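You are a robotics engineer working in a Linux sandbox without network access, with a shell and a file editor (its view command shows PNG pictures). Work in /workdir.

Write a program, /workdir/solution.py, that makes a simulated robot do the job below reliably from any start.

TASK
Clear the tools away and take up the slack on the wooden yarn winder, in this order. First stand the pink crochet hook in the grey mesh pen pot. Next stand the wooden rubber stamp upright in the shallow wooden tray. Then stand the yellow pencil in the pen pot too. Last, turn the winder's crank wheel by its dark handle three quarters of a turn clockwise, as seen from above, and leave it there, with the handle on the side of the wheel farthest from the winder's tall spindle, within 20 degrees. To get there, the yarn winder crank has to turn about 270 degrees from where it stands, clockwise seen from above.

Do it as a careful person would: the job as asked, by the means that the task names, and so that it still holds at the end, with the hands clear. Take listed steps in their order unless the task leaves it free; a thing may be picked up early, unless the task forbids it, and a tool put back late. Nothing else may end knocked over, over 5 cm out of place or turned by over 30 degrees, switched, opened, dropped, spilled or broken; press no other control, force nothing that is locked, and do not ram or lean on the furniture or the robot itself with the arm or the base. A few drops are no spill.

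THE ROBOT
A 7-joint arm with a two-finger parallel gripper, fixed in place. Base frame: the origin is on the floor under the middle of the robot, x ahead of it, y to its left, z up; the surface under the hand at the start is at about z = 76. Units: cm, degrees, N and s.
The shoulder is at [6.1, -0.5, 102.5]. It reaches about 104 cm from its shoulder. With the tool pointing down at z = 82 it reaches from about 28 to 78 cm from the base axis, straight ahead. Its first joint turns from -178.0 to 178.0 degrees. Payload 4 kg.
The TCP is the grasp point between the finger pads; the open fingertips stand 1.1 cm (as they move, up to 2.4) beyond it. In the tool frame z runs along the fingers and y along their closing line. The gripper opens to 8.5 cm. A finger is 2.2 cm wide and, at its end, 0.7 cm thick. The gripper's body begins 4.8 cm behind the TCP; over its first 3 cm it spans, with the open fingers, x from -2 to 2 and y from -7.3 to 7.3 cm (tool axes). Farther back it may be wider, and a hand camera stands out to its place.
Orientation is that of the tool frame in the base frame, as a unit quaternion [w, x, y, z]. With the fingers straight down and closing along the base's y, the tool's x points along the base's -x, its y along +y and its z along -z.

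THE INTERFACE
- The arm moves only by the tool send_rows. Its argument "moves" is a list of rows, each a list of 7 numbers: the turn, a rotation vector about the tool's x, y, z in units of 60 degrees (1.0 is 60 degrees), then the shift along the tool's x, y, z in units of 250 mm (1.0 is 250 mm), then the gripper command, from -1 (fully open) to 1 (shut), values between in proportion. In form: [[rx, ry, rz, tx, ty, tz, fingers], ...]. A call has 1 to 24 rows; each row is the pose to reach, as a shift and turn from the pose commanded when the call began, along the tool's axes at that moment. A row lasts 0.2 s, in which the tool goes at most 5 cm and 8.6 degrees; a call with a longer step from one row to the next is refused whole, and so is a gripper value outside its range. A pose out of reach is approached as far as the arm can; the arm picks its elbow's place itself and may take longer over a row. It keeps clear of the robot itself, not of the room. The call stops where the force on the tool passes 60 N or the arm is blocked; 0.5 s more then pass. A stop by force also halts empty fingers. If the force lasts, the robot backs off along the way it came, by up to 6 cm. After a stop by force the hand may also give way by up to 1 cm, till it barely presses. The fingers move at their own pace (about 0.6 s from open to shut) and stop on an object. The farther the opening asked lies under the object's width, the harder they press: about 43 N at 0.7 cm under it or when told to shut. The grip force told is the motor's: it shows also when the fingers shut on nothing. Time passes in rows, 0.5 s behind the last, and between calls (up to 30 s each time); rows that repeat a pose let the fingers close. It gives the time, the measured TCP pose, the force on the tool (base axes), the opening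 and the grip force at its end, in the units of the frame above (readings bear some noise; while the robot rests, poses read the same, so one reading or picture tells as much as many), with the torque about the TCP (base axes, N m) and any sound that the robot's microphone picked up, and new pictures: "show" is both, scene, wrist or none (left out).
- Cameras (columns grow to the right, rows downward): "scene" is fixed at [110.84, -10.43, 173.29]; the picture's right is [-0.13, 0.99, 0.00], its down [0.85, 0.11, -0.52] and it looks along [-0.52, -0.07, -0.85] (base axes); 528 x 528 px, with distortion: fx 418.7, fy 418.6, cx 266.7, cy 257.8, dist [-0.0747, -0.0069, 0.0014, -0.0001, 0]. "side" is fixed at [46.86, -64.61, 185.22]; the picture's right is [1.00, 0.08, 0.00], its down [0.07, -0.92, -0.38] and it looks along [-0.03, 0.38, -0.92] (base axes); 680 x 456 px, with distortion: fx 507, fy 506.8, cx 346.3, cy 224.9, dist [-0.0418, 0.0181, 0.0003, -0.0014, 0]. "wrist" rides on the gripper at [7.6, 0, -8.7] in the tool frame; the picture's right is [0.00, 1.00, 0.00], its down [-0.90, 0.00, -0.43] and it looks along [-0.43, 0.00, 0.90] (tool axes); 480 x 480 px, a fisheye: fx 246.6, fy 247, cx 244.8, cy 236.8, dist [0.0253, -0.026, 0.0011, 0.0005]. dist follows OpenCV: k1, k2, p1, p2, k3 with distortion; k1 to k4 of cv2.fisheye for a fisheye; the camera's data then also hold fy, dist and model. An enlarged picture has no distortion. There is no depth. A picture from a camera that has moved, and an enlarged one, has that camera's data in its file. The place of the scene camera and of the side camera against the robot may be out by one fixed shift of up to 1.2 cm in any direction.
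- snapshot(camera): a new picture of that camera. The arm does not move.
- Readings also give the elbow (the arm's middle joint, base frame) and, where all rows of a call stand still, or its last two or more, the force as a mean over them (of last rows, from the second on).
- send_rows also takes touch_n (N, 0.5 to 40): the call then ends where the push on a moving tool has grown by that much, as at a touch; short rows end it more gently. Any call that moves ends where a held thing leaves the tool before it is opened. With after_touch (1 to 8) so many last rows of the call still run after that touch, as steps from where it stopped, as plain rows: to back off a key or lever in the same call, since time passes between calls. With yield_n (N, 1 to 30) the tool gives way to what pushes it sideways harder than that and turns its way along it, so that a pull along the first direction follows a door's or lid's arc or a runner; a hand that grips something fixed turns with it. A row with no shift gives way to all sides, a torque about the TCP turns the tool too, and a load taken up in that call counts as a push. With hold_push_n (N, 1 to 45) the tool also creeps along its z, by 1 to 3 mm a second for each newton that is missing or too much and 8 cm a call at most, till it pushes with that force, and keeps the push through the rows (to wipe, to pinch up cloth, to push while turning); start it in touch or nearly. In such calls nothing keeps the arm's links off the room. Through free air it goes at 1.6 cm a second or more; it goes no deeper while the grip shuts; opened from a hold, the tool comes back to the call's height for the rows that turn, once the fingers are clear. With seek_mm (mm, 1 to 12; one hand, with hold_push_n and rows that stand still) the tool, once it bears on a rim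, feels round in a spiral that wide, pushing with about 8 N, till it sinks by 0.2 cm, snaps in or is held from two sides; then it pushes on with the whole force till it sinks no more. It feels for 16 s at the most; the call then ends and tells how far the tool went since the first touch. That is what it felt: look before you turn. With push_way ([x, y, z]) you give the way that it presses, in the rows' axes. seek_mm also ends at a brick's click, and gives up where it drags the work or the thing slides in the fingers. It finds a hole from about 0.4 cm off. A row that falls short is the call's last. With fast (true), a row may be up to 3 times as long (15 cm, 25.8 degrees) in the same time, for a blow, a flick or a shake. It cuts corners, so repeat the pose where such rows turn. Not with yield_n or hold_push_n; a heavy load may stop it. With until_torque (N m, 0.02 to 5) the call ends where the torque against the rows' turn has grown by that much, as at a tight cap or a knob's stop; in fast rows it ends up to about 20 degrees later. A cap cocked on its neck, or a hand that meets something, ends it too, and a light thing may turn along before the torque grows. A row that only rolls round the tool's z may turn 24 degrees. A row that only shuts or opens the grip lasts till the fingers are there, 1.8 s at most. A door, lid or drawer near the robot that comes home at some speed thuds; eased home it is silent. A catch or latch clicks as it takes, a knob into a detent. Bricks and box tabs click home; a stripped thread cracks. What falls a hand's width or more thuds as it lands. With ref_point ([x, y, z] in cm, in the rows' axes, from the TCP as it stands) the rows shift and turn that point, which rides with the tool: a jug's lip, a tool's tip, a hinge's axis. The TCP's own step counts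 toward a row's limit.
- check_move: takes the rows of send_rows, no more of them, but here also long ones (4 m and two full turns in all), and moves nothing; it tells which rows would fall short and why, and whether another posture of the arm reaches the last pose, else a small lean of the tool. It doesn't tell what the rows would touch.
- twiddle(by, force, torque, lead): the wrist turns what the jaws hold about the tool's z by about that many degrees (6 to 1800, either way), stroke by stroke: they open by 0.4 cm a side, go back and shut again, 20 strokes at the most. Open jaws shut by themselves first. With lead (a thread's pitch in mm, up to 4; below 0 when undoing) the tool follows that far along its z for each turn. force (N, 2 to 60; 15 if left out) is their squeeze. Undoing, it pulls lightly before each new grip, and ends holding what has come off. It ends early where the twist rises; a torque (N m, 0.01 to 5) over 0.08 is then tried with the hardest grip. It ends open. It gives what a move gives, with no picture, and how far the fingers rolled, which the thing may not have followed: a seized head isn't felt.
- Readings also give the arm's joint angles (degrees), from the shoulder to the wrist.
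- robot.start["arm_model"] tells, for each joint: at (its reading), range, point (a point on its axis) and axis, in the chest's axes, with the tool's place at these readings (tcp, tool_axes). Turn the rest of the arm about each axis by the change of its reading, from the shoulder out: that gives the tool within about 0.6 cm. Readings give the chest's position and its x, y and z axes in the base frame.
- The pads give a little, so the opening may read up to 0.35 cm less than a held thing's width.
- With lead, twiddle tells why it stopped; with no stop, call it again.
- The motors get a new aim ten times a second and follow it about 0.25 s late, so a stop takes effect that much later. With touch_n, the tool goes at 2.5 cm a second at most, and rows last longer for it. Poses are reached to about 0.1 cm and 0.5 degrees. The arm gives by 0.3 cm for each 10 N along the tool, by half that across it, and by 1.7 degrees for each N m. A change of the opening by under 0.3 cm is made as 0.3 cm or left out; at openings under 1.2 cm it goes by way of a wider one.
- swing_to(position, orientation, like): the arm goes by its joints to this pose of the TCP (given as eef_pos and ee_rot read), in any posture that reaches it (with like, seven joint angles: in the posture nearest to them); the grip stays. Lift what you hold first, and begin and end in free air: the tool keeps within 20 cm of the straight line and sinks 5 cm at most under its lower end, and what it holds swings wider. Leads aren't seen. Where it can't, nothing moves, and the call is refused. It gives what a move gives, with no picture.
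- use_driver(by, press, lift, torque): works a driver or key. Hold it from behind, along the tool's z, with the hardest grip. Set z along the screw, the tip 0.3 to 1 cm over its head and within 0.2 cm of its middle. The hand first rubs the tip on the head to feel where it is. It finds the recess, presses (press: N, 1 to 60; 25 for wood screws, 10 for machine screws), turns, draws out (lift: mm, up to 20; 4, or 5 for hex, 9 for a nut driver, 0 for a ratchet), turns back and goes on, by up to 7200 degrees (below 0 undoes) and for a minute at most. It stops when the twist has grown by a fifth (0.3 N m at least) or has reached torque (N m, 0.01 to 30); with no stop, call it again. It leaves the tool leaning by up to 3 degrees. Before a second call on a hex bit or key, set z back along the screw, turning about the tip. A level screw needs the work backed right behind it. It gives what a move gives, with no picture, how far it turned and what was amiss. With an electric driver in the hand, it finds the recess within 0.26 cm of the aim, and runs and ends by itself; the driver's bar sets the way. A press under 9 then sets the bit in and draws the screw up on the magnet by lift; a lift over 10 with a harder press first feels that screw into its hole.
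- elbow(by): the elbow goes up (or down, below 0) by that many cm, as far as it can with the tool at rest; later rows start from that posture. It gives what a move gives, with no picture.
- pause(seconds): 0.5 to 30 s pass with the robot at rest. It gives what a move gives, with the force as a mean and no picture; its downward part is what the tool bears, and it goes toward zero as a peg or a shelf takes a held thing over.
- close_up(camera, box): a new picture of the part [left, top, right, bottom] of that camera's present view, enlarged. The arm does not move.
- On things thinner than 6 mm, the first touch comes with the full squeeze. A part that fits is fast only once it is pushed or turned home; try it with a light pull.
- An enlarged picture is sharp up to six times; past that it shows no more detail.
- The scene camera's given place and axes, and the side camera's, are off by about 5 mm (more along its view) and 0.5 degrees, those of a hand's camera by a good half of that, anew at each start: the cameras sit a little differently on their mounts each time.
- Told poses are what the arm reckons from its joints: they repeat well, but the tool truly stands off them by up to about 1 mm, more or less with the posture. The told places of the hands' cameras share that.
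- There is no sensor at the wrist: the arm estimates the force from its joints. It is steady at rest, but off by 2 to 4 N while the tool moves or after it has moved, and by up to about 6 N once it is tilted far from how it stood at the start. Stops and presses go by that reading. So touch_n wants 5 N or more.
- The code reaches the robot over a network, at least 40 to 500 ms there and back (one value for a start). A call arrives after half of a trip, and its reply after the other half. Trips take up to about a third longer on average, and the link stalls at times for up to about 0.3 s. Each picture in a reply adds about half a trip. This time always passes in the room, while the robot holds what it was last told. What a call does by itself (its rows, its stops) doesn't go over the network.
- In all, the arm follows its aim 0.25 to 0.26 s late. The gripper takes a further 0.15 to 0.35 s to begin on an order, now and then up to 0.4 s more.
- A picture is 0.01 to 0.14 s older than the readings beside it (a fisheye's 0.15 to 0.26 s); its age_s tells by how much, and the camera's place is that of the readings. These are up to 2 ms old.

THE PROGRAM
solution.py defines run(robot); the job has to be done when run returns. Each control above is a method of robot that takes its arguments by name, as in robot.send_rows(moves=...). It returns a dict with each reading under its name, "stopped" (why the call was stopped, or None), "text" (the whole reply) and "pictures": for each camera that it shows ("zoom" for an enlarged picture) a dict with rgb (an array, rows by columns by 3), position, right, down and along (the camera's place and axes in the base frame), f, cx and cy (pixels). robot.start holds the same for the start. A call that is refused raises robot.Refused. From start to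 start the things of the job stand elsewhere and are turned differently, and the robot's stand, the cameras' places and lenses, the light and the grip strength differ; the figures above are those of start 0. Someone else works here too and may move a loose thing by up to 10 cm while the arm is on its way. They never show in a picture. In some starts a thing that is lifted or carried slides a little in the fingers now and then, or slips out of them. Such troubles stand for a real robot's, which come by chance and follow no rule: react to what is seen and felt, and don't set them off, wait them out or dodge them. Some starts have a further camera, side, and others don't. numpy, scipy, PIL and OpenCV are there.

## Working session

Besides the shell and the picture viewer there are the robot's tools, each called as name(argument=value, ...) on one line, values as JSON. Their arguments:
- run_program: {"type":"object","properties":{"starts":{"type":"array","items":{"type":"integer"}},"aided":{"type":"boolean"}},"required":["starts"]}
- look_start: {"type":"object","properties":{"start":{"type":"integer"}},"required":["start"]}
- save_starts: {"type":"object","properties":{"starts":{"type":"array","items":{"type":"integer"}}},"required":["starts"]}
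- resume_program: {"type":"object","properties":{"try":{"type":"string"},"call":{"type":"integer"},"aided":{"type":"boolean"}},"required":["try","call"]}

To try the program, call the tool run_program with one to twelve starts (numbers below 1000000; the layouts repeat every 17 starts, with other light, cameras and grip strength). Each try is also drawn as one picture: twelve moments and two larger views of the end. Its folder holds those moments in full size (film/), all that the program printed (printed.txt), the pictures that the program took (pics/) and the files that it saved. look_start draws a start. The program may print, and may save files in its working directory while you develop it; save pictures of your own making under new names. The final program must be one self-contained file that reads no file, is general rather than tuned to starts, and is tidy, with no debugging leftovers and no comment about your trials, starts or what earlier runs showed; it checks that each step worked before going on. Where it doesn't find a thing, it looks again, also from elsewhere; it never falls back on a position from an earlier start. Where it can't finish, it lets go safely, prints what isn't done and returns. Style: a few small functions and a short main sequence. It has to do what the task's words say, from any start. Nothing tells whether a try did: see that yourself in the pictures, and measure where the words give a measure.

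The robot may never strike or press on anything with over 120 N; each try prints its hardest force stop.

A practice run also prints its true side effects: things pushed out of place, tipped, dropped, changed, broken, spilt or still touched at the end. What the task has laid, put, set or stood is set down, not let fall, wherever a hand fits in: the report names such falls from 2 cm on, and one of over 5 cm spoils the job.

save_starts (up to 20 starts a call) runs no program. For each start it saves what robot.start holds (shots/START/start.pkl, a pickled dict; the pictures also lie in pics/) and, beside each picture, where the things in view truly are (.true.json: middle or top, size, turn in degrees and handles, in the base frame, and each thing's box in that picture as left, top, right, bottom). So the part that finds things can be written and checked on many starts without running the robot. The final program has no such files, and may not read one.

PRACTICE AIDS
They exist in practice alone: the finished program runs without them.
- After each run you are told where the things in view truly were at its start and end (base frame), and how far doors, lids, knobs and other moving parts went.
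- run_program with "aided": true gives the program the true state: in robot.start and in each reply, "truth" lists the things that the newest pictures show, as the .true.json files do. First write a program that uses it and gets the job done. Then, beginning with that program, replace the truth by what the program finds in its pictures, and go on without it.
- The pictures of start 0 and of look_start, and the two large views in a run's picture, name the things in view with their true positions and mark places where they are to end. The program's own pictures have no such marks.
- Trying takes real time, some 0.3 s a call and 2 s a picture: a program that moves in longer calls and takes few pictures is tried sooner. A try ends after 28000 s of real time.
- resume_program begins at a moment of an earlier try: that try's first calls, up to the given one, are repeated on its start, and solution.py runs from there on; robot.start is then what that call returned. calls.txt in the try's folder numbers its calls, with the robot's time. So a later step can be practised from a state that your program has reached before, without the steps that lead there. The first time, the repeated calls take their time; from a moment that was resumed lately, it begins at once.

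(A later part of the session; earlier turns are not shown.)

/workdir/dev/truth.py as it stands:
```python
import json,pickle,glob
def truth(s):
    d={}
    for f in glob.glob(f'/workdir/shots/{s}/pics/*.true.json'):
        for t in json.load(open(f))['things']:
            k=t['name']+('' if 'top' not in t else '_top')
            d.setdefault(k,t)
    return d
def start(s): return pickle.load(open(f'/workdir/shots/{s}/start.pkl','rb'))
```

run_program(starts=[9,14], aided=true)

```text
start 9: the program ran to its end; ended at 5 s after 13 calls; force stops 0; side effects: none; picture: runs/003_start9/film.png
truly, at the start (base frame, cm): crochet hook middle [39.8, 9.1, 76.3], turned -164.0 degrees; pot top [60.6, 35.4, 76.4], turned -154.0 degrees; rubber stamp middle [61.0, 20.5, 79.8], turned 163.0 degrees; wooden tray top [50.5, 64.5, 76.3], turned -153.0 degrees; pencil middle [42.4, -6.0, 76.4], turned 134.0 degrees; yarn winder crank middle [82.1, -5.5, 79.4], turned to 0.0 degrees (shut 0.0, open 360.0); pen pot middle [60.6, 35.4, 80.9], turned -154.0 degrees; wooden tray middle [50.5, 64.5, 77.5], turned -153.0 degrees
truly, at the end (base frame, cm): crochet hook middle [39.8, 9.1, 76.3], turned -164.0 degrees; pot top [60.6, 35.4, 76.4], turned -154.0 degrees; rubber stamp middle [61.0, 20.5, 79.8], turned 163.0 degrees; wooden tray top [50.5, 64.5, 76.3], turned -153.0 degrees; pencil middle [42.4, -6.0, 76.4], turned 134.0 degrees; yarn winder crank middle [82.1, -5.5, 79.4], turned to 0.0 degrees (shut 0.0, open 360.0); pen pot middle [60.6, 35.4, 80.9], turned -154.0 degrees; wooden tray middle [50.5, 64.5, 77.5], turned -153.0 degrees
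truly, parts that move: yarn winder crank turns from 0 (shut) to 360 (open) degrees: 0 at the start, 0 to 0 on the way, 0 at the end
'turns', 'axis': [0.0, 0.0, -1.0], 'pivot': [82.5, -5.5, 78.8], 'now': 0.0, 'shut_open': [0.0, 360.0]}, {'name': 'pen pot', 'centre': [60.6, 35.4, 80.9], 'size': [8.0, 8.0, 9.8], 'yaw': -154.0, 'tilt': 0, 'foot_top_z': [76.0, 85.8]}, {'name': 'wooden tray', 'centre': [50.5, 64.5, 77.5], 'size': [26.0, 17.0, 3.0], 'yaw': -153.0, 'tilt': 0, 'foot_top_z': [76.0, 79.0]}], 'pictures': {}}
{'stopped': None, 'text': 'every row is in reach', 'every row is in reach': '', 'truth': [{'name': 'crochet hook', 'centre': [39.8, 9.1, 76.3], 'size': [15.2, 1.0, 0.6], 'yaw': -164.0, 'tilt': 0, 'foot_top_z': [76.0, 76.6]}, {'name': 'pot', 'top': [60.6, 35.4, 76.4], 'size': [5.5, 5.5], 'yaw': -154.0}, {'name': 'rubber stamp', 'centre': [61.0, 20.5, 79.8], 'size': [6.0, 2.8, 7.6], 'yaw': 163.0, 'tilt': 0, 'foot_top_z': [76.0, 83.6]}, {'name': 'wooden tray', 'top': [50.5, 64.5, 76.3], 'size': [24.4, 15.4], 'yaw': -153.0}, {'name': 'pencil', 'centre': [42.4, -6.0, 76.4], 'size': [17.2, 0.8, 0.8], 'yaw': 134.0, 'tilt': 0, 'foot_top_z': [76.0, 76.8]}, {'name': 'yarn winder crank', 'centre': [82.1, -5.5, 79.4], 'handles': [[78.9, -5.5, 83.0]], 'moves': 'turns', 'axis': [0.0, 0.0, -1.0], 'pivot': [82.5, -5.5, 78.8], 'now': 0.0, 'shut_open': [0.0, 360.0]}, {'name': 'pen pot', 'centre': [60.6, 35.4, 80.9], 'size': [8.0, 8.0, 9.8], 'yaw': -154.0, 'tilt': 0, 'foot_top_z': [76.0, 85.8]}, {'name': 'wooden tray', 'centre': [50.5, 64.5, 77.5], 'size': [26.0, 17.0, 3.0], 'yaw': -153.0, 'tilt': 0, 'foot_top_z': [76.0, 79.0]}], 'pictures': {}}
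{'stopped': None, 'text': "t: 5.1\neef_pos: [25.72, 40.74, 101.0]\nee_rot: [0.0, 0.0, 1.0, 0.0]\nft_force: [0.0, 0.0, 0.0]\nmean force: [0.0, 0.03, 0.01]\ntorque: [0.0, 0.0, 0.0]\ngrip_width: 0.84\ngripper_force: 0.0\njoint angles: [63.6, 21.5, -0.6, 86.4, 0.2, 72.1, 115.8]\nelbow: [13.31, 13.61, 141.6]\njoints allow a turn about the tool's z of: [330.0, -110.0]\nchest position: [0.01, -0.0, 102.49]\nchest axes: [[1.0, 0.0, 0.0], [0.0, 1.0, 0.0], [0.0, 0.0, 1.0]]", 't': 5.1, 'eef_pos': [25.72, 40.74, 101.0], 'ee_rot': [0.0, 0.0, 1.0, 0.0], 'ft_force': [0.0, 0.0, 0.0], 'mean force': [0.0, 0.03, 0.01], 'torque': [0.0, 0.0, 0.0], 'grip_width': 0.84, 'gripper_force': 0.0, 'joint angles': [63.6, 21.5, -0.6, 86.4, 0.2, 72.1, 115.8], 'elbow': [13.31, 13.61, 141.6], "joints allow a turn about the tool's z of": [330.0, -110.0], 'chest position': [0.01, -0.0, 102.49], 'chest axes': [[1.0, 0.0, 0.0], [0.0, 1.0, 0.0], [0.0, 0.0, 1.0]]} dict_keys(['scene', 'wrist'])

start 14: the program ran to its end; ended at 2 s after 13 calls; force stops 0; side effects: none; picture: runs/003_start14/film.png
truly, at the start (base frame, cm): crochet hook middle [50.4, -10.6, 76.3], turned -48.0 degrees; pot top [75.6, -10.8, 76.4], turned -89.0 degrees; rubber stamp middle [66.7, -40.1, 77.4], turned -19.0 degrees; wooden tray top [83.5, 22.3, 76.3], turned -2.0 degrees; pencil middle [37.6, -20.8, 76.4], turned -73.0 degrees; yarn winder crank middle [61.2, -54.8, 79.4], turned to 0.0 degrees (shut 0.0, open 360.0); pen pot middle [75.6, -10.8, 80.9], turned -89.0 degrees; index card middle [58.0, -30.4, 76.1], turned -132.0 degrees; loose yarn middle [76.8, -30.2, 77.3]; ink pad middle [50.5, -43.5, 76.8], turned -135.0 degrees; yarn winder spindle middle [70.0, -46.7, 83.0], turned to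 0.0 degrees (shut 0.0, open 360.0)
truly, at the end (base frame, cm): crochet hook middle [50.4, -10.6, 76.3], turned -48.0 degrees; pot top [75.6, -10.8, 76.4], turned -89.0 degrees; rubber stamp middle [66.7, -40.1, 77.4], turned -19.0 degrees; wooden tray top [83.5, 22.3, 76.3], turned -2.0 degrees; pencil middle [37.6, -20.8, 76.4], turned -73.0 degrees; yarn winder crank middle [61.2, -54.8, 79.4], turned to 0.0 degrees (shut 0.0, open 360.0); pen pot middle [75.6, -10.8, 80.9], turned -89.0 degrees; index card middle [58.0, -30.4, 76.1], turned -132.0 degrees; loose yarn middle [76.8, -30.2, 77.3]; ink pad middle [50.5, -43.5, 76.8], turned -135.0 degrees; yarn winder spindle middle [70.0, -46.7, 83.0], turned to 0.0 degrees (shut 0.0, open 360.0)
truly, parts that move: yarn winder crank turns from 0 (shut) to 360 (open) degrees: 0 at the start, 0 to 0 on the way, 0 at the end; yarn winder spindle turns from 0 (shut) to 360 (open) degrees: 0 at the start, 0 to 0 on the way, 0 at the end
het hook', 'centre': [50.4, -10.6, 76.3], 'size': [15.2, 1.0, 0.6], 'yaw': -48.0, 'tilt': 0, 'foot_top_z': [76.0, 76.6]}, {'name': 'pot', 'top': [75.6, -10.8, 76.4], 'size': [5.5, 5.5], 'yaw': -89.0}, {'name': 'rubber stamp', 'centre': [66.7, -40.1, 77.4], 'size': [6.0, 2.8, 7.6], 'yaw': -19.0, 'tilt': 90, 'foot_top_z': [76.0, 78.8]}, {'name': 'wooden tray', 'top': [83.5, 22.3, 76.3], 'size': [24.4, 15.4], 'yaw': -2.0}, {'name': 'pencil', 'centre': [37.6, -20.8, 76.4], 'size': [17.2, 0.8, 0.8], 'yaw': -73.0, 'tilt': 0, 'foot_top_z': [76.0, 76.8]}, {'name': 'yarn winder crank', 'centre': [61.2, -54.8, 79.4], 'handles': [[59.0, -52.6, 83.0]], 'moves': 'turns', 'axis': [0.0, 0.0, -1.0], 'pivot': [61.5, -55.2, 78.8], 'now': 0.0, 'shut_open': [0.0, 360.0]}, {'name': 'pen pot', 'centre':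 [75.6, -10.8, 80.9], 'size': [8.0, 8.0, 9.8], 'yaw': -89.0, 'tilt': 0, 'foot_top_z': [76.0, 85.8]}, {'name': 'index card', 'centre': [58.0, -30.4, 76.1], 'size': [12.7, 7.6, 0.2], 'yaw': -132.0, 'tilt': 0, 'foot_top_z': [76.0, 76.2]}, {'name': 'loose yarn', 'centre': [76.8, -30.2, 77.3], 'corners': [[71.4, -45.3, 84.4], [86.0, -26.6, 76.1], [76.4, -18.8, 76.1], [68.2, -32.1, 76.1]], 'top_z': 84.4}, {'name': 'ink pad', 'centre': [50.5, -43.5, 76.8], 'size': [11.0, 14.4, 1.6], 'yaw': -135.0, 'tilt': 0, 'foot_top_z': [76.0, 77.6]}, {'name': 'yarn winder spindle', 'centre': [70.0, -46.7, 83.0], 'moves': 'turns', 'axis': [0.0, 0.0, -1.0], 'pivot': [70.0, -46.7, 82.8], 'now': 0.0, 'shut_open': [0.0, 360.0]}], 'pictures': {}}
{'stopped': None, 'text': "t: 2.4\neef_pos: [53.52, -9.29, 100.82]\nee_rot: [0.0, 0.0, 1.0, 0.0]\nft_force: [0.0, 0.0, 0.0]\nmean force: [-0.02, 0.01, 0.01]\ntorque: [0.0, 0.0, 0.0]\ngrip_width: 0.8\ngripper_force: 0.1\njoint angles: [14.3, 28.9, 41.4, 81.4, -19.1, 76.8, -152.2]\nelbow: [26.21, 4.4, 139.11]\njoints allow a turn about the tool's z of: [60.0, -360.0]\nchest position: [-0.02, -0.01, 102.48]\nchest axes: [[1.0, 0.0, 0.0], [0.0, 1.0, 0.0], [0.0, 0.0, 1.0]]", 't': 2.4, 'eef_pos': [53.52, -9.29, 100.82], 'ee_rot': [0.0, 0.0, 1.0, 0.0], 'ft_force': [0.0, 0.0, 0.0], 'mean force': [-0.02, 0.01, 0.01], 'torque': [0.0, 0.0, 0.0], 'grip_width': 0.8, 'gripper_force': 0.1, 'joint angles': [14.3, 28.9, 41.4, 81.4, -19.1, 76.8, -152.2], 'elbow': [26.21, 4.4, 139.11], "joints allow a turn about the tool's z of": [60.0, -360.0], 'chest position': [-0.02, -0.01, 102.48], 'chest axes': [[1.0, 0.0, 0.0], [0.0, 1.0, 0.0], [0.0, 0.0, 1.0]]} dict_keys(['scene', 'wrist'])
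```

```bash
cd /workdir; ls runs/003_start9 runs/003_start9/pics; head -c 1500 runs/003_start9/printed.txt; echo; cat runs/003_start9/calls.txt; grep -o "^{'stopped': None, 'text': '[^']*'" runs/003_start9/printed.txt; grep -o "^{'stopped': None, 'text': \"[^\"]*\"" runs/003_start9/printed.txt | head -3; cat > dev/mont.py <<'E'
import sys,cv2,numpy as np
def mont(out,files,cols=3,size=500):
    ims=[]
    for f in files:
        im=cv2.imread(f) if isinstance(f,str) else f
        k=size/max(im.shape[:2]); im=cv2.resize(im,None,fx=k,fy=k,interpolation=cv2.INTER_AREA if k<1 else cv2.INTER_CUBIC)
        c=np.zeros((size,size,3),np.uint8); c[:im.shape[0],:im.shape[1]]=im[:size,:size]; ims.append(c)
    while len(ims)%cols: ims.append(ims[0]*0)
    cv2.imwrite(out,np.vstack([np.hstack(ims[i:i+cols]) for i in range(0,len(ims),cols)]))
if __name__=='__main__': mont(sys.argv[1],sys.argv[4:],int(sys.argv[2]),int(sys.argv[3]))
E
python3 dev/mont.py dev/a.png 4 400 $(ls runs/003_start9/pics/*zoom*.png | head -8) $(ls runs/003_start14/pics/*zoom*.png | head -8)
```

```text
runs/003_start9:
calls.txt
film
film.png
pics
printed.txt
solution.py

runs/003_start9/pics:
000_scene.json
000_scene.png
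000_side.json
000_side.png
000_wrist.json
000_wrist.png
001_zoom.json
001_zoom.png
002_zoom.json
002_zoom.png
003_zoom.json
003_zoom.png
004_zoom.json
004_zoom.png
005_zoom.json
005_zoom.png
006_zoom.json
006_zoom.png
007_zoom.json
007_zoom.png
008_zoom.json
008_zoom.png
009_zoom.json
009_zoom.png
013_scene.json
013_scene.png
013_wrist.json
013_wrist.png
{'position': array([ 41.14, -41.63, 157.5 ]), 'right': array([ 0.9745, -0.2243,  0.    ]), 'down': array([-0.1657, -0.7199, -0.674 ]), 'along': array([ 0.1512,  0.6568, -0.7388]), 'f': 2973.9, 'cx': 109.4, 'cy': 140.0, 'age_s': 0.103, 'rgb': (528, 528, 3)}
{'position': array([ 41.14, -41.63, 157.5 ]), 'right': array([ 0.9745, -0.2243,  0.    ]), 'down': array([-0.1657, -0.7199, -0.674 ]), 'along': array([ 0.1512,  0.6568, -0.7388]), 'f': 2187.3, 'cx': -544.4, 'cy': -238.3, 'age_s': 0.083, 'rgb': (528, 528, 3)}
{'position': array([ 41.14, -41.63, 157.5 ]), 'right': array([ 0.9745, -0.2243,  0.    ]), 'down': array([-0.1657, -0.7199, -0.674 ]), 'along': array([ 0.1512,  0.6568, -0.7388]), 'f': 1162.9, 'cx': 739.3, 'cy': 626.8, 'age_s': 0.097, 'rgb': (528, 528, 3)}
{'position': array([ 41.14, -41.63, 157.5 ]), 'right': array([ 0.9745, -0.2243,  0.    ]), 'down': array([-0.1657, -0.7199, -0.674 ]), 'along': array([ 0.1512,  0.6568, -0.7388]), 'f': 3198.3, 'cx': 221.6, 'cy': 486.6, 'age_s': 0.101, 'rgb': (528, 528, 3)}
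{'position': array([ 33.03,  25.4 , 188.63]), 'right': array([ 0.0163, -0.9999,  0.    ]), 'down': array([-0.9855, -0.016 , -0.1689]), 'along': array([ 0.1688,  0.0027, -0.9856]), 'f': 2821.1, 'cx': 204.8, 'cy': 461.4, 'age_s': 0.103, 'rgb': (455, 680, 3)}
{'position': array([ 33.03,  25.4 , 188.63]), 'right': array([ 0.0163, -0.9999,  0.    ]), 'down': array([-0.9855, -0.016 , -0.1689]), 'along': array([ 0.1688,  0.0027, -0.9856]), 'f': 2590.4, 'cx': -371.0, 'cy': 
1 0.1 s close_up
2 0.4 s close_up
3 0.7 s close_up
4 1.1 s close_up
5 1.4 s close_up
6 1.6 s close_up
7 1.9 s close_up
8 2.2 s close_up
9 2.5 s close_up
10 2.8 s check_move
11 3.0 s check_move
12 3.2 s check_move
13 5.1 s send_rows
{'stopped': None, 'text': 'would fall short: row 1 (row 1: joint 4 at its end (1 is at the shoulder); short by 16.0 cm and 0.0 degrees; no clear posture reaches the last pose from here)'
{'stopped': None, 'text': 'every row is in reach'
{'stopped': None, 'text': 'every row is in reach'
{'stopped': None, 'text': "t: 5.1\neef_pos: [25.72, 40.74, 101.0]\nee_rot: [0.0, 0.0, 1.0, 0.0]\nft_force: [0.0, 0.0, 0.0]\nmean force: [0.0, 0.03, 0.01]\ntorque: [0.0, 0.0, 0.0]\ngrip_width: 0.84\ngripper_force: 0.0\njoint angles: [63.6, 21.5, -0.6, 86.4, 0.2, 72.1, 115.8]\nelbow: [13.31, 13.61, 141.6]\njoints allow a turn about the tool's z of: [330.0, -110.0]\nchest position: [0.01, -0.0, 102.49]\nchest axes: [[1.0, 0.0, 0.0], [0.0, 1.0, 0.0], [0.0, 0.0, 1.0]]"
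```

View /workdir/dev/a.png

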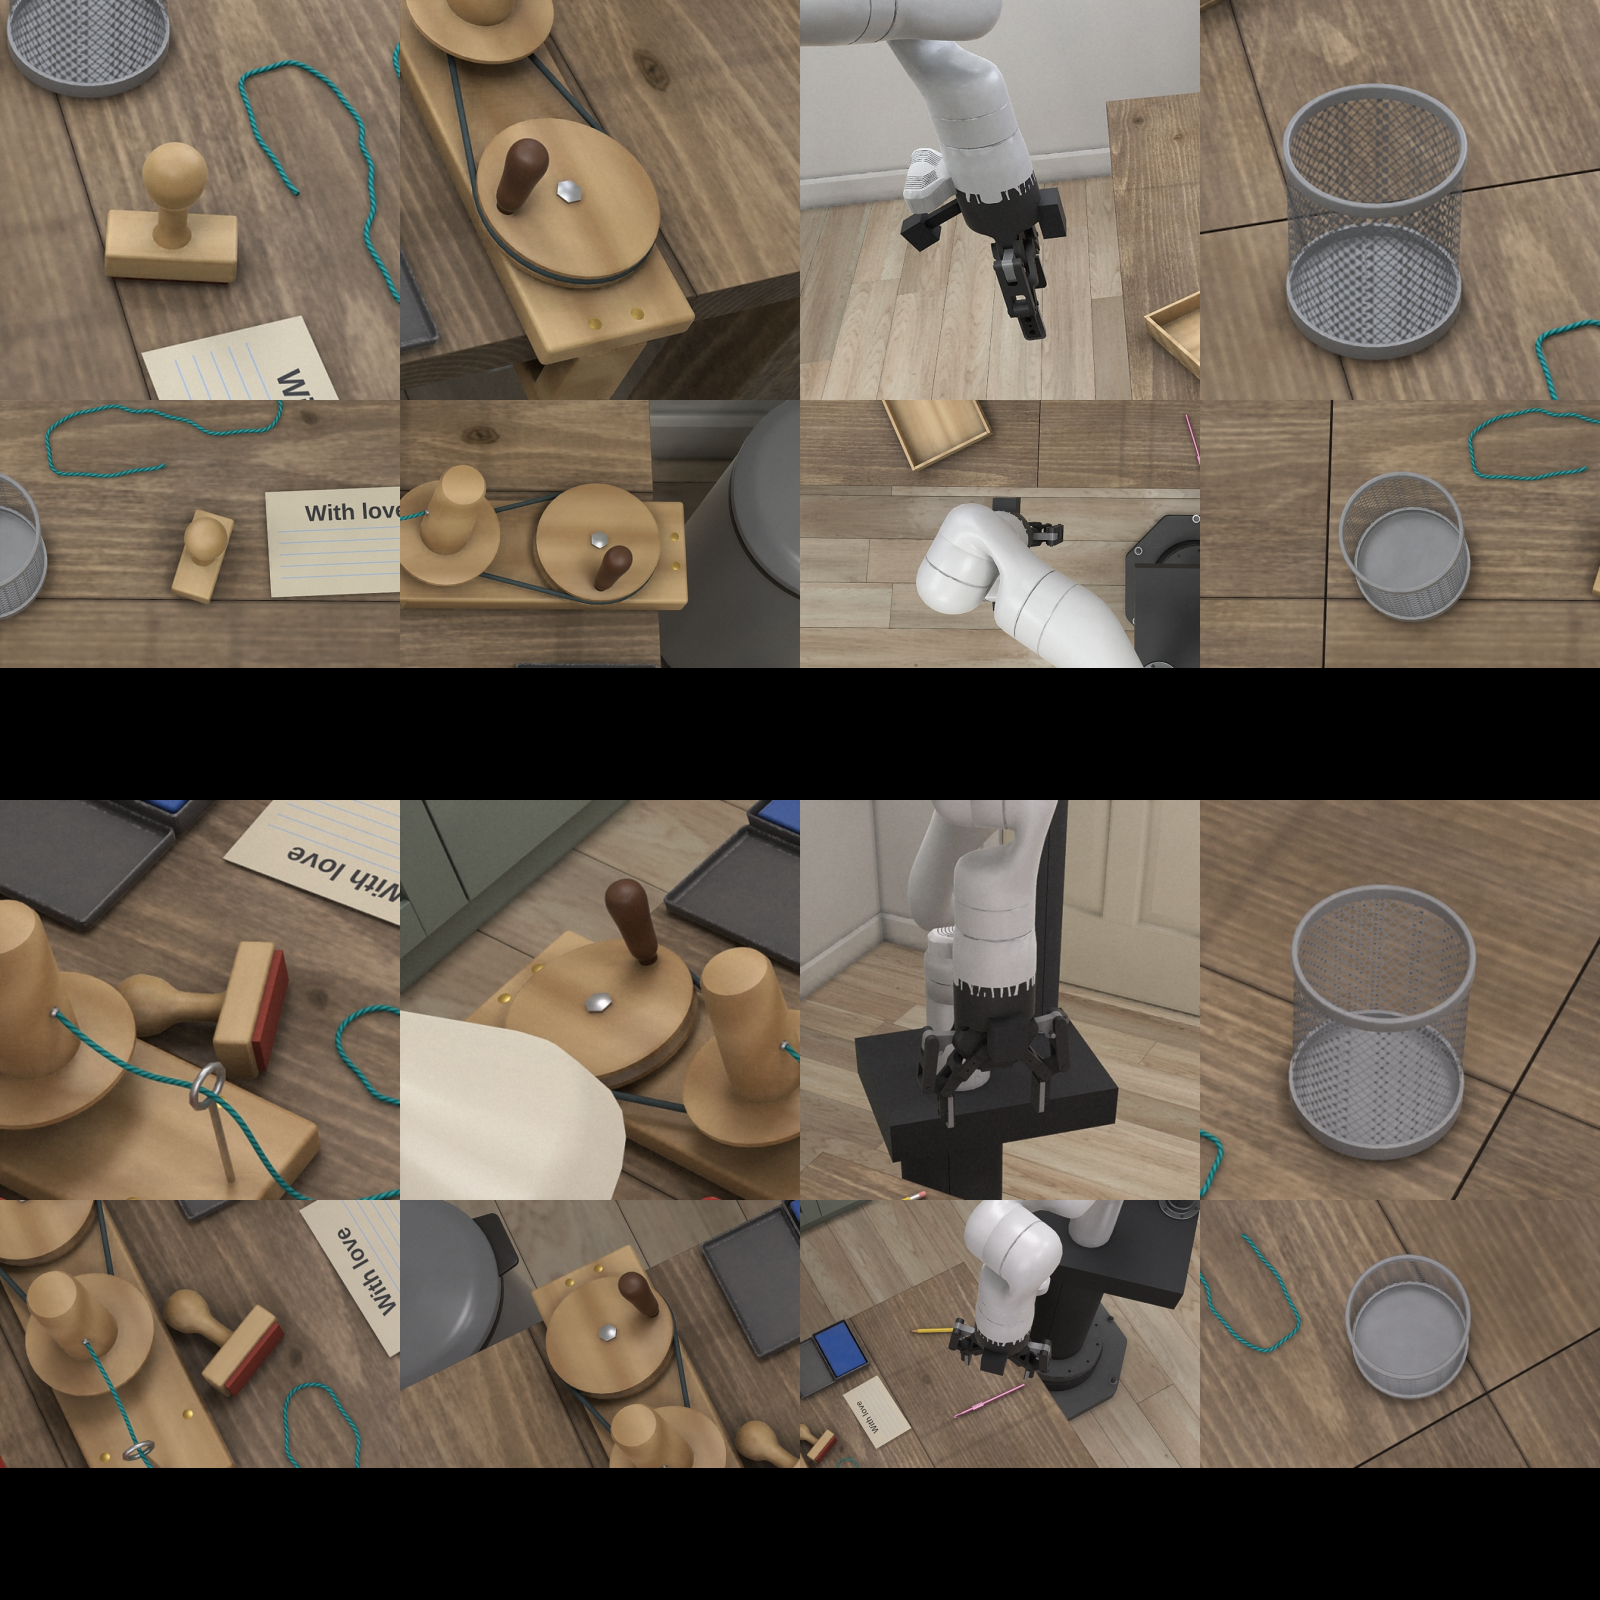

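```bash
cd /workdir; cat > dev/cam.py <<'E'
import numpy as np, cv2, json
def load(path):
    path=path.replace('.png','')
    p=json.load(open(path+'.json'))
    p={k:(np.array(v) if isinstance(v,list) else v) for k,v in p.items()}
    p['rgb']=cv2.imread(path+'.png')[...,::-1].copy()
    return p
def project(p,pts):
    v=(np.asarray(pts,float)-p['position'])@np.array([p['right'],p['down'],p['along']]).T
    x,y,z=v[...,0],v[...,1],v[...,2]
    if p.get('model')=='fisheye':
        r=np.hypot(x,y)+1e-9; t=np.arctan2(r,z); k=p['dist']
        s=t*(1+k[0]*t**2+k[1]*t**4+k[2]*t**6+k[3]*t**8)/r
        x,y=x*s,y*s
    else:
        x,y=x/z,y/z
        if 'dist' in p:
            k1,k2,p1,p2,k3=p['dist']; r2=x*x+y*y; s=1+k1*r2+k2*r2**2+k3*r2**3
            x,y=x*s+2*p1*x*y+p2*(r2+2*x*x),y*s+p1*(r2+2*y*y)+2*p2*x*y
    return np.stack([p['cx']+p['f']*x,p['cy']+p.get('fy',p['f'])*y],-1)
def plane(p,o,a,b,ra,rb,res,grid=None):
    A,B=np.meshgrid(np.arange(*ra,res),np.arange(*rb,res))
    uv=project(p,np.array(o)+A[...,None]*np.array(a)+B[...,None]*np.array(b)).astype(np.float32)
    im=cv2.remap(p['rgb'][...,::-1].copy(),uv[...,0],uv[...,1],cv2.INTER_CUBIC)
    if grid:
        ov=im.copy()
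        for g in np.arange(np.ceil(ra[0]/grid)*grid,ra[1],grid):
            x=int(round((g-ra[0])/res)); cv2.line(ov,(x,0),(x,9999),(0,255,255),1); cv2.putText(im,'%g'%g,(x+1,10),0,.35,(0,0,255))
        for g in np.arange(np.ceil(rb[0]/grid)*grid,rb[1],grid):
            y=int(round((g-rb[0])/res)); cv2.line(ov,(0,y),(9999,y),(0,255,255),1); cv2.putText(im,'%g'%g,(0,y-1),0,.35,(0,0,255))
        im=cv2.addWeighted(im,.7,ov,.3,0)
    return im
def ray(p,uv):
    K=np.array([[p['f'],0,p['cx']],[0,p.get('fy',p['f']),p['cy']],[0,0,1]]); u=np.array([[uv]],float)
    n=cv2.fisheye.undistortPoints(u,K,p['dist']) if p.get('model')=='fisheye' else cv2.undistortPoints(u,K,p.get('dist'))
    d=n[0,0,0]*p['right']+n[0,0,1]*p['down']+p['along']; return d/np.linalg.norm(d)
E
cat > dev/m_arm.py <<'E'
import numpy as np, cv2
from scipy.spatial.transform import Rotation as Rot
def box(p,c,r):
    v=np.array(c)-p['position']; z=v@p['along']
    u=p['cx']+p['f']*(v@p['right'])/z; w=p['cy']+p['f']*(v@p['down'])/z; h=p['f']*r/z
    return [int(u-h),int(w-h),int(u+h),int(w+h)]
def quat(R): return np.roll(Rot.from_matrix(R).as_quat(),1).tolist()
def frame(z,x):
    z=np.array(z,float); z/=np.linalg.norm(z); y=np.cross(z,x); y/=np.linalg.norm(y); return np.c_[np.cross(y,z),y,z]
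def run(robot):
    s=robot.start
    sc=s['pictures']['scene']
    def go(p,R,**k):
        try:
            r=robot.swing_to(position=list(map(float,p)),orientation=quat(R),**k); print(r['text'].replace('\n',' | ')[:330]); return r
        except robot.Refused as e: print('refused',e)
    p=np.array([55,15,100.]); v=p-sc['position']; v/=np.linalg.norm(v)
    z=np.array([0,0,-1.]); z-=v*(z@v)
    for x,g in ((np.cross(v,z),-1),(np.cross(v,z),1),(v,-1),(v,0.2)):
        r=go(p,frame(z,x))
        r=robot.send_rows(moves=[[0,0,0,0,0,0,g]]*2)
        print('POSE',r['eef_pos'],r['ee_rot'],r['grip_width'])
        robot.close_up(camera='scene',box=box(sc,p-z*10,17))
    # winder from the side and from above
    piv=np.array([82.5,-5.5,76]);
    for p,z,x in (([66,-1,92],[1,0,-.1],[0,0,1]),([76,-1,100],[1,0,-1.2],[1,0,0]),([47,20,86],[1,0,-.45],[0,0,1]),([41,2,93],[0,0,-1],[1,0,0])):
        r=go([p[0],p[1],102],frame(z,x)); r=go(p,frame(z,x))
        robot.send_rows(moves=[[0,0,0,0,0,0,-1]]*2,show='wrist')
        robot.close_up(camera='wrist',box=[100,20,380,300])
        r=go([p[0],p[1],102],frame(z,x))
E
cp dev/m_arm.py solution.py
```

```text
(no output)
```

run_program(starts=[9])

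```text
start 9: the program ran to its end; ended at 69 s after 32 calls; force stops 0; side effects: none; picture: runs/004_start9/film.png
truly, at the start (base frame, cm): crochet hook middle [39.8, 9.1, 76.3], turned -164.0 degrees; pot top [60.6, 35.4, 76.4], turned -154.0 degrees; rubber stamp middle [61.0, 20.5, 79.8], turned 163.0 degrees; wooden tray top [50.5, 64.5, 76.3], turned -153.0 degrees; pencil middle [42.4, -6.0, 76.4], turned 134.0 degrees; yarn winder crank middle [82.1, -5.5, 79.4], turned to 0.0 degrees (shut 0.0, open 360.0); pen pot middle [60.6, 35.4, 80.9], turned -154.0 degrees; wooden tray middle [50.5, 64.5, 77.5], turned -153.0 degrees
truly, at the end (base frame, cm): crochet hook middle [39.8, 9.1, 76.3], turned -164.0 degrees; pot top [60.6, 35.4, 76.4], turned -154.0 degrees; rubber stamp middle [61.0, 20.5, 79.8], turned 163.0 degrees; wooden tray top [50.5, 64.5, 76.3], turned -153.0 degrees; pencil middle [42.4, -6.0, 76.4], turned 134.0 degrees; yarn winder crank middle [82.1, -5.5, 79.4], turned to 0.0 degrees (shut 0.0, open 360.0); index card middle [62.5, 9.5, 76.1], turned -87.0 degrees; ink pad middle [66.5, -5.0, 76.8], turned -90.0 degrees; pen pot middle [60.6, 35.4, 80.9], turned -154.0 degrees
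truly, parts that move: yarn winder crank turns from 0 (shut) to 360 (open) degrees: 0 at the start, 0 to 0 on the way, 0 at the end; yarn winder spindle turns from 0 (shut) to 360 (open) degrees: 0 at the start, 0 to 0 on the way, 0 at the end; desk lamp switch slides from 0 (shut) to 2 (open) mm: -0 at the start, -0 to -0 on the way, -0 at the end; kitchen scale tare button slides from 0 (shut) to 2 (open) mm: -0 at the start, -0 to -0 on the way, -0 at the end
idth: 8.53 | gripper_force: 0.0 | joint angles: [-13.7, 33.8, -20.5, 84.5, 26.2, 25.2, -19.5] | elbow: [28.4, -6.1, 137.6] | chest position: [0.01, -0.0, 102.49] | chest axes: [[1.0,
t: 43.7 | eef_pos: [75.99, -1.04, 101.98] | ee_rot: [0.0, 0.941, -0.001, 0.339] | ft_force: [-1.6, -2.2, 0.2] | torque: [0.36, -0.05, 0.21] | grip_width: 8.53 | gripper_force: 0.2 | joint angles: [-13.6, 32.5, -20.2, 82.7, 23.1, 28.0, -16.7] | elbow: [27.7, -5.79, 138.12] | chest position: [0.01, -0.0, 102.49] | chest axes: [[1.
t: 49.4 | eef_pos: [46.94, 20.0, 102.02] | ee_rot: [0.001, 0.84, 0.001, 0.543] | ft_force: [-2.4, -2.5, -0.3] | torque: [0.25, 0.11, 0.26] | grip_width: 8.53 | gripper_force: 0.1 | joint angles: [31.9, 17.2, -30.6, 140.0, -72.1, -63.7, 29.3] | elbow: [16.62, 5.89, 142.8] | chest position: [0.01, -0.0, 102.49] | chest axes: [[1.0
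t: 51.9 | eef_pos: [46.99, 19.97, 85.98] | ee_rot: [0.001, 0.839, 0.001, 0.544] | ft_force: [-2.4, -0.9, 0.6] | torque: [0.16, 0.01, 0.23] | grip_width: 8.53 | gripper_force: 0.1 | joint angles: [40.7, 54.8, -22.1, 145.0, -55.9, -90.5, -4.1] | elbow: [32.3, 21.9, 126.91] | chest position: [0.01, -0.0, 102.49] | chest axes: [[1.0
t: 56.0 | eef_pos: [47.01, 19.97, 101.98] | ee_rot: [0.0, 0.84, -0.002, 0.543] | ft_force: [-0.6, -2.6, -0.7] | torque: [0.25, -0.01, 0.2] | grip_width: 8.53 | gripper_force: 0.0 | joint angles: [25.2, 19.2, -39.1, 139.7, -72.5, -67.2, 30.1] | elbow: [18.41, 5.11, 142.4] | chest position: [0.01, -0.0, 102.49] | chest axes: [[1.0
t: 63.7 | eef_pos: [41.0, 1.96, 102.04] | ee_rot: [-0.001, 1.0, -0.001, 0.001] | ft_force: [0.0, -0.2, -1.7] | torque: [0.08, 0.15, 0.04] | grip_width: 8.53 | gripper_force: 0.0 | joint angles: [1.1, 7.7, -2.0, 103.2, 0.2, 69.0, -3.3] | elbow: [11.61, -0.41, 144.18] | chest position: [0.01, -0.0, 102.49] | chest axes: [[1.0, 0.0
t: 65.4 | eef_pos: [40.97, 2.02, 92.95] | ee_rot: [-0.001, 1.0, -0.001, 0.001] | ft_force: [-0.4, -0.4, 1.3] | torque: [0.14, -0.13, 0.21] | grip_width: 8.53 | gripper_force: 0.0 | joint angles: [1.3, 14.1, -2.1, 114.0, 0.5, 51.8, -3.7] | elbow: [16.28, -0.3, 143.31] | chest position: [0.01, -0.0, 102.49] | chest axes: [[1.0, 0.
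t: 68.6 | eef_pos: [41.01, 2.04, 102.1] | ee_rot: [-0.001, 1.0, -0.001, 0.001] | ft_force: [-1.3, 0.3, -0.5] | torque: [0.06, -0.27, 0.06] | grip_width: 8.53 | gripper_force: 0.1 | joint angles: [1.2, 7.7, -2.0, 103.1, 0.2, 69.0, -3.4] | elbow: [11.59, -0.4, 144.2] | chest position: [0.01, -0.0, 102.49] | chest axes: [[1.0, 0.0,
```

```bash
cd /workdir; grep POSE runs/004_start9/printed.txt; ls runs/004_start9/pics/*.png | xargs -n1 basename | tr '\n' ' '; python3 - <<'E'
import sys,glob,re; sys.path.insert(0,'dev')
from cam import *
from scipy.spatial.transform import Rotation as Rot
fs=sorted(glob.glob('runs/004_start9/pics/*zoom.png'))
P=[l for l in open('runs/004_start9/printed.txt') if l.startswith('POSE')]
ims=[]
for i,(f,l) in enumerate(zip(fs,P)):
    a,b=[eval(x) for x in re.findall(r'\[.*?\]',l)]
    R=Rot.from_quat(np.roll(b,-1)).as_matrix()
    ims.append(plane(load(f),a,R[:,0 if i<2 else 1],R[:,2],(-12,12),(-26,5),0.06,2))
cv2.imwrite('dev/a.png',np.hstack(ims))
E
```

```text
POSE [54.94, 14.97, 100.02] [-0.045, 0.11, 0.919, -0.376] 8.53
POSE [54.94, 14.97, 100.01] [-0.045, 0.11, 0.919, -0.376] 0.0
POSE [54.96, 14.99, 100.0] [0.233, 0.728, 0.571, -0.298] 8.53
POSE [54.96, 15.0, 100.0] [0.233, 0.728, 0.571, -0.299] 3.41
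000_scene.png 000_side.png 000_wrist.png 003_zoom.png 007_zoom.png 011_zoom.png 015_zoom.png 019_wrist.png 020_zoom.png 026_wrist.png 027_zoom.png 032_wrist.png 033_zoom.png 039_wrist.png 040_zoom.png 
```

View /workdir/dev/a.png

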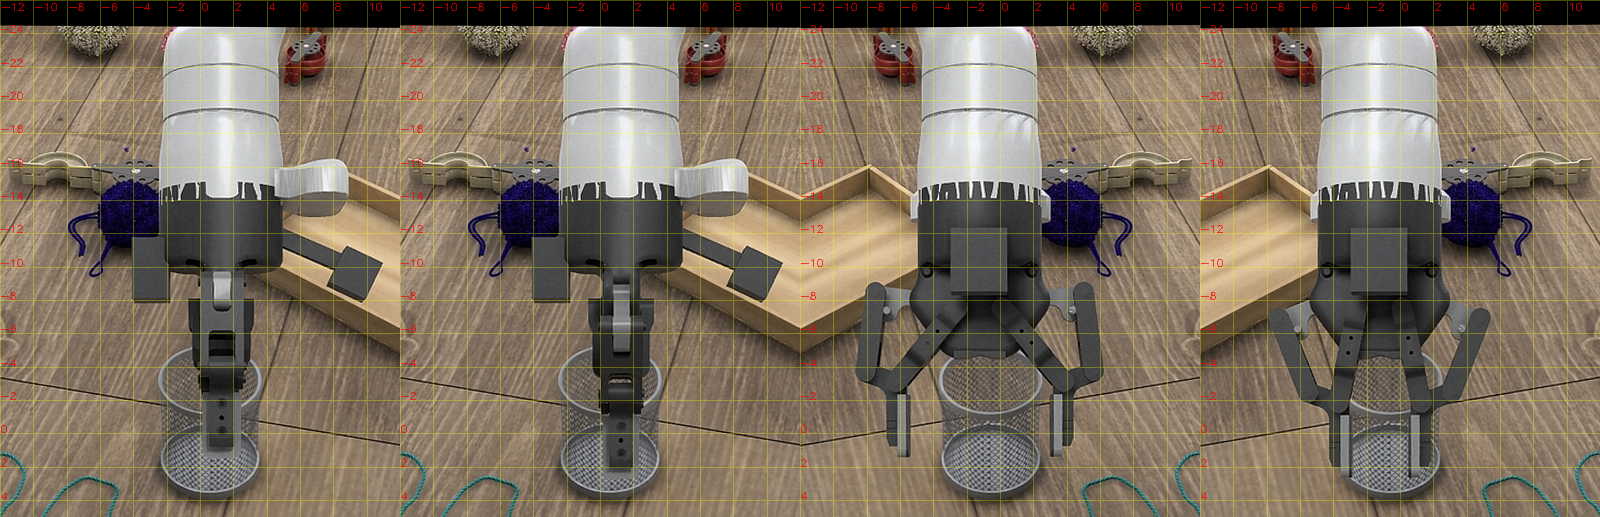

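```bash
cd /workdir; python3 - <<'E'
import sys,glob,re; sys.path.insert(0,'dev')
from cam import *
D='runs/004_start9/pics/'
a=plane(load(D+'019_wrist'),[82.5,-5.5,76],[0,1,0],[0,0,-1],(-10,30),(-16,4),0.05,2)
b=plane(load(D+'026_wrist'),[82.5,-5.5,77.5],[0,1,0],[1,0,0],(-10,30),(-10,10),0.05,2)
c=plane(load(D+'020_zoom'),[78.9,-5.5,76],[0,1,0],[0,0,-1],(-5,5),(-12,0),0.03,1)
d=plane(load(D+'033_zoom'),[61,20.5,76],[0,1,0],[0,0,-1],(-5,5),(-10,2),0.03,1)
y=np.radians(-164);e=plane(load(D+'039_wrist'),[39.8,9.1,76.3],[np.cos(y),np.sin(y),0],[-np.sin(y),np.cos(y),0],(-10,10),(-2.5,2.5),0.025,1)
y=np.radians(134);f=plane(load(D+'039_wrist'),[42.4,-6,76.4],[np.cos(y),np.sin(y),0],[-np.sin(y),np.cos(y),0],(-10,10),(-2.5,2.5),0.025,1)
top=np.hstack([a,b]); bot=np.hstack([c,d,np.vstack([e,f])]); bot=np.pad(bot,((0,0),(0,top.shape[1]-bot.shape[1]),(0,0)))
cv2.imwrite('dev/a.png',np.vstack([top,bot]))
E
```

```text
(no output)
```

View /workdir/dev/a.png

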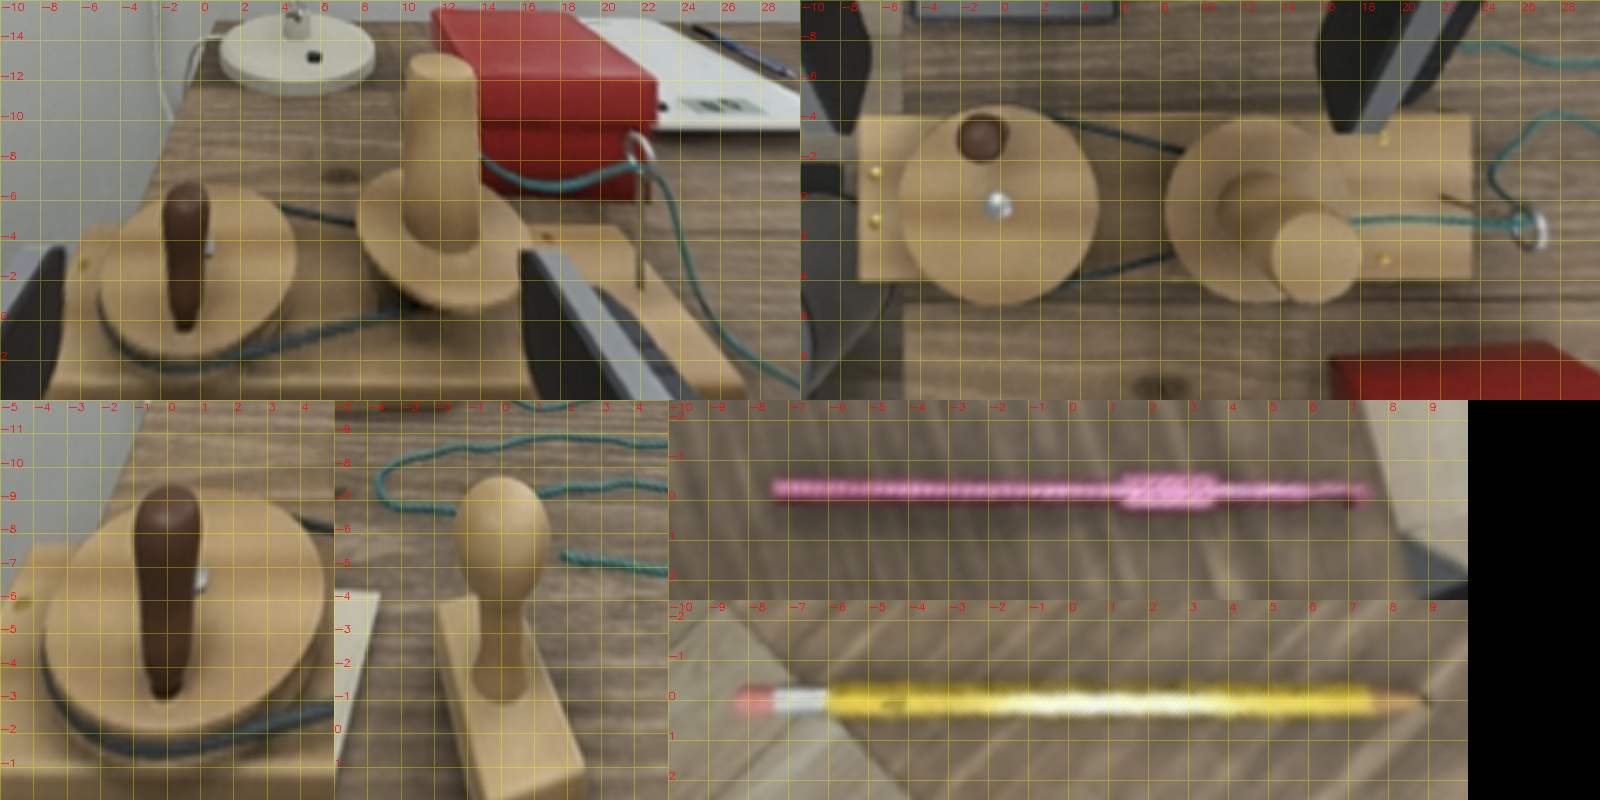

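```bash
cd /workdir; cat >> dev/truth.py <<'E'
import numpy as np
def wframe(s):
    c=truth(s)['yarn winder crank']; p=np.array(c['pivot']); h=np.array(c['handles'][0])
    a=np.round((np.arctan2(*(h-p)[1::-1])-np.pi/2)/(np.pi/4))*np.pi/4
    return np.array([p[0],p[1],76.]),np.array([[np.cos(a),-np.sin(a),0],[np.sin(a),np.cos(a),0],[0,0,1]])
E
python3 - <<'E'
import sys; sys.path.insert(0,'dev')
from cam import *; from truth import *
def tri(obs):
    A=np.zeros((3,3)); b=np.zeros(3)
    for s,c,uv in obs:
        p=start(s)['pictures'][c]; o,R=wframe(s); d=R.T@ray(p,uv); q=R.T@(p['position']-o); M=np.eye(3)-np.outer(d,d); A+=M; b+=M@q
    return np.linalg.solve(A,b).round(1)
print('shade rim centre',tri([(5,'scene',(1174-1056,596-528)),(7,'scene',(562-528,1142-1056)),(9,'scene',(484,158)),(12,'scene',(35,626-528)),(7,'side',(775-680,1158-912)),(1,'side',(787-680,160))]))
print('shade top',tri([(5,'scene',(1170-1056,552-528)),(7,'scene',(547-528,1096-1056)),(9,'scene',(513,118)),(12,'scene',(25,586-528)),(7,'side',(745-680,1122-912)),(1,'side',(769-680,128))]))
print('lamp base',tri([(5,'scene',(1243-1056,661-528)),(7,'scene',(638-528,1198-1056)),(12,'scene',(96,690-528)),(7,'side',(833-680,1108-912)),(1,'side',(835-680,148))]))
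print('box top',tri([(5,'scene',(1221-1056,690-528)),(7,'scene',(627-528,1232-1056)),(9,'scene',(417,251)),(12,'scene',(108,717-528)),(7,'side',(879-680,1157-912)),(1,'side',(862-680,193))]))
for s in range(17):
    o,R=wframe(s); T=truth(s); f=lambda p:(R.T@(np.array(p)-o))[:2].round().astype(int)
    sh=lambda p:int(np.hypot(*p[:2]))
    print(s,'base',f([0,0,0]),*[f"{k[:6]} {f(T[k].get('centre',T[k].get('top')))} r{sh(T[k].get('centre',T[k].get('top')))}" for k in('crochet hook','pencil','pot_top','wooden tray_top','rubber stamp')],'crank r',sh(o))
# table-frame mosaic
ims=[]
for s in (7,12,16,11):
    o,R=wframe(s); ims.append(plane(start(s)['pictures']['side'],o,R[:,0],-R[:,1],(-20,110),(-70,50),0.3,10))
cv2.imwrite('dev/a.png',np.vstack([np.hstack(ims[:2]),np.hstack(ims[2:])]))
E
```

```text
shade rim centre [ 26.3 -24.1  33.5]
shade top [ 23.8 -24.6  43.8]
lamp base [  5.4 -29.6   1.9]
box top [ 23.4 -13.6   7.6]
0 base [-30  48] croche [22 43] r51 pencil [30 25] r63 pot_to [46 17] r81 wooden [56 38] r85 rubber [ 2 -8] r64 crank r 55
1 base [-10  78] croche [23 43] r47 pencil [ 5 32] r47 pot_to [49 20] r82 wooden [61 40] r79 rubber [28 23] r65 crank r 78
2 base [-34  58] croche [ 0 30] r43 pencil [21 36] r59 pot_to [50 20] r92 wooden [55 38] r91 rubber [17 10] r69 crank r 67
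3 base [-4 72] croche [ 0 35] r37 pencil [16 37] r41 pot_to [29 30] r54 wooden [57 25] r77 rubber [32 -1] r82 crank r 72
4 base [-15  72] croche [21 45] r45 pencil [ 7 35] r43 pot_to [38 37] r63 wooden [64 33] r88 rubber [ 9 -8] r83 crank r 73
5 base [-5 82] croche [26 39] r53 pencil [13 42] r43 pot_to [30 21] r70 wooden [60 36] r80 rubber [20 13] r74 crank r 82
6 base [-14  72] croche [ 3 29] r47 pencil [14 33] r48 pot_to [24 43] r48 wooden [58 28] r84 rubber [ 7 -9] r84 crank r 73
7 base [-35  63] croche [ 1 33] r45 pencil [17 40] r56 pot_to [32 33] r72 wooden [53 35] r92 rubber [20  9] r75 crank r 71
8 base [-5 82] croche [-1 37] r45 pencil [17 42] r46 pot_to [25 43] r49 wooden [55 33] r77 rubber [19  9] r76 crank r 82
9 base [ 5 82] croche [15 43] r40 pencil [-1 40] r42 pot_to [41 22] r70 wooden [70 32] r81 rubber [26 22] r64 crank r 82
10 base [-25  72] croche [21 39] r56 pencil [ 2 37] r44 pot_to [28 24] r71 wooden [50 30] r85 rubber [16 10] r74 crank r 76
11 base [15 82] croche [ 8 33] r49 pencil [ 4 37] r47 pot_to [34 46] r41 wooden [70 36] r72 rubber [19 12] r70 crank r 83
12 base [-5 72] croche [24 37] r45 pencil [13 42] r34 pot_to [36 30] r58 wooden [65 39] r76 rubber [  6 -10] r82 crank r 72
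13 base [ 0 78] croche [17 34] r46 pencil [25 29] r54 pot_to [46 26] r69 wooden [71 33] r83 rubber [19  9] r70 crank r 77
14 base [-4 83] croche [24 39] r51 pencil [ 7 41] r42 pot_to [41 21] r76 wooden [70 39] r86 rubber [14  7] r77 crank r 82
15 base [-15  72] croche [16 46] r40 pencil [ 2 36] r39 pot_to [30 35] r58 wooden [56 37] r79 rubber [28 18] r69 crank r 73
16 base [ 0 78] croche [24 37] r47 pencil [ 0 36] r41 pot_to [46 21] r72 wooden [70 36] r80 rubber [16 11] r68 crank r 77
```

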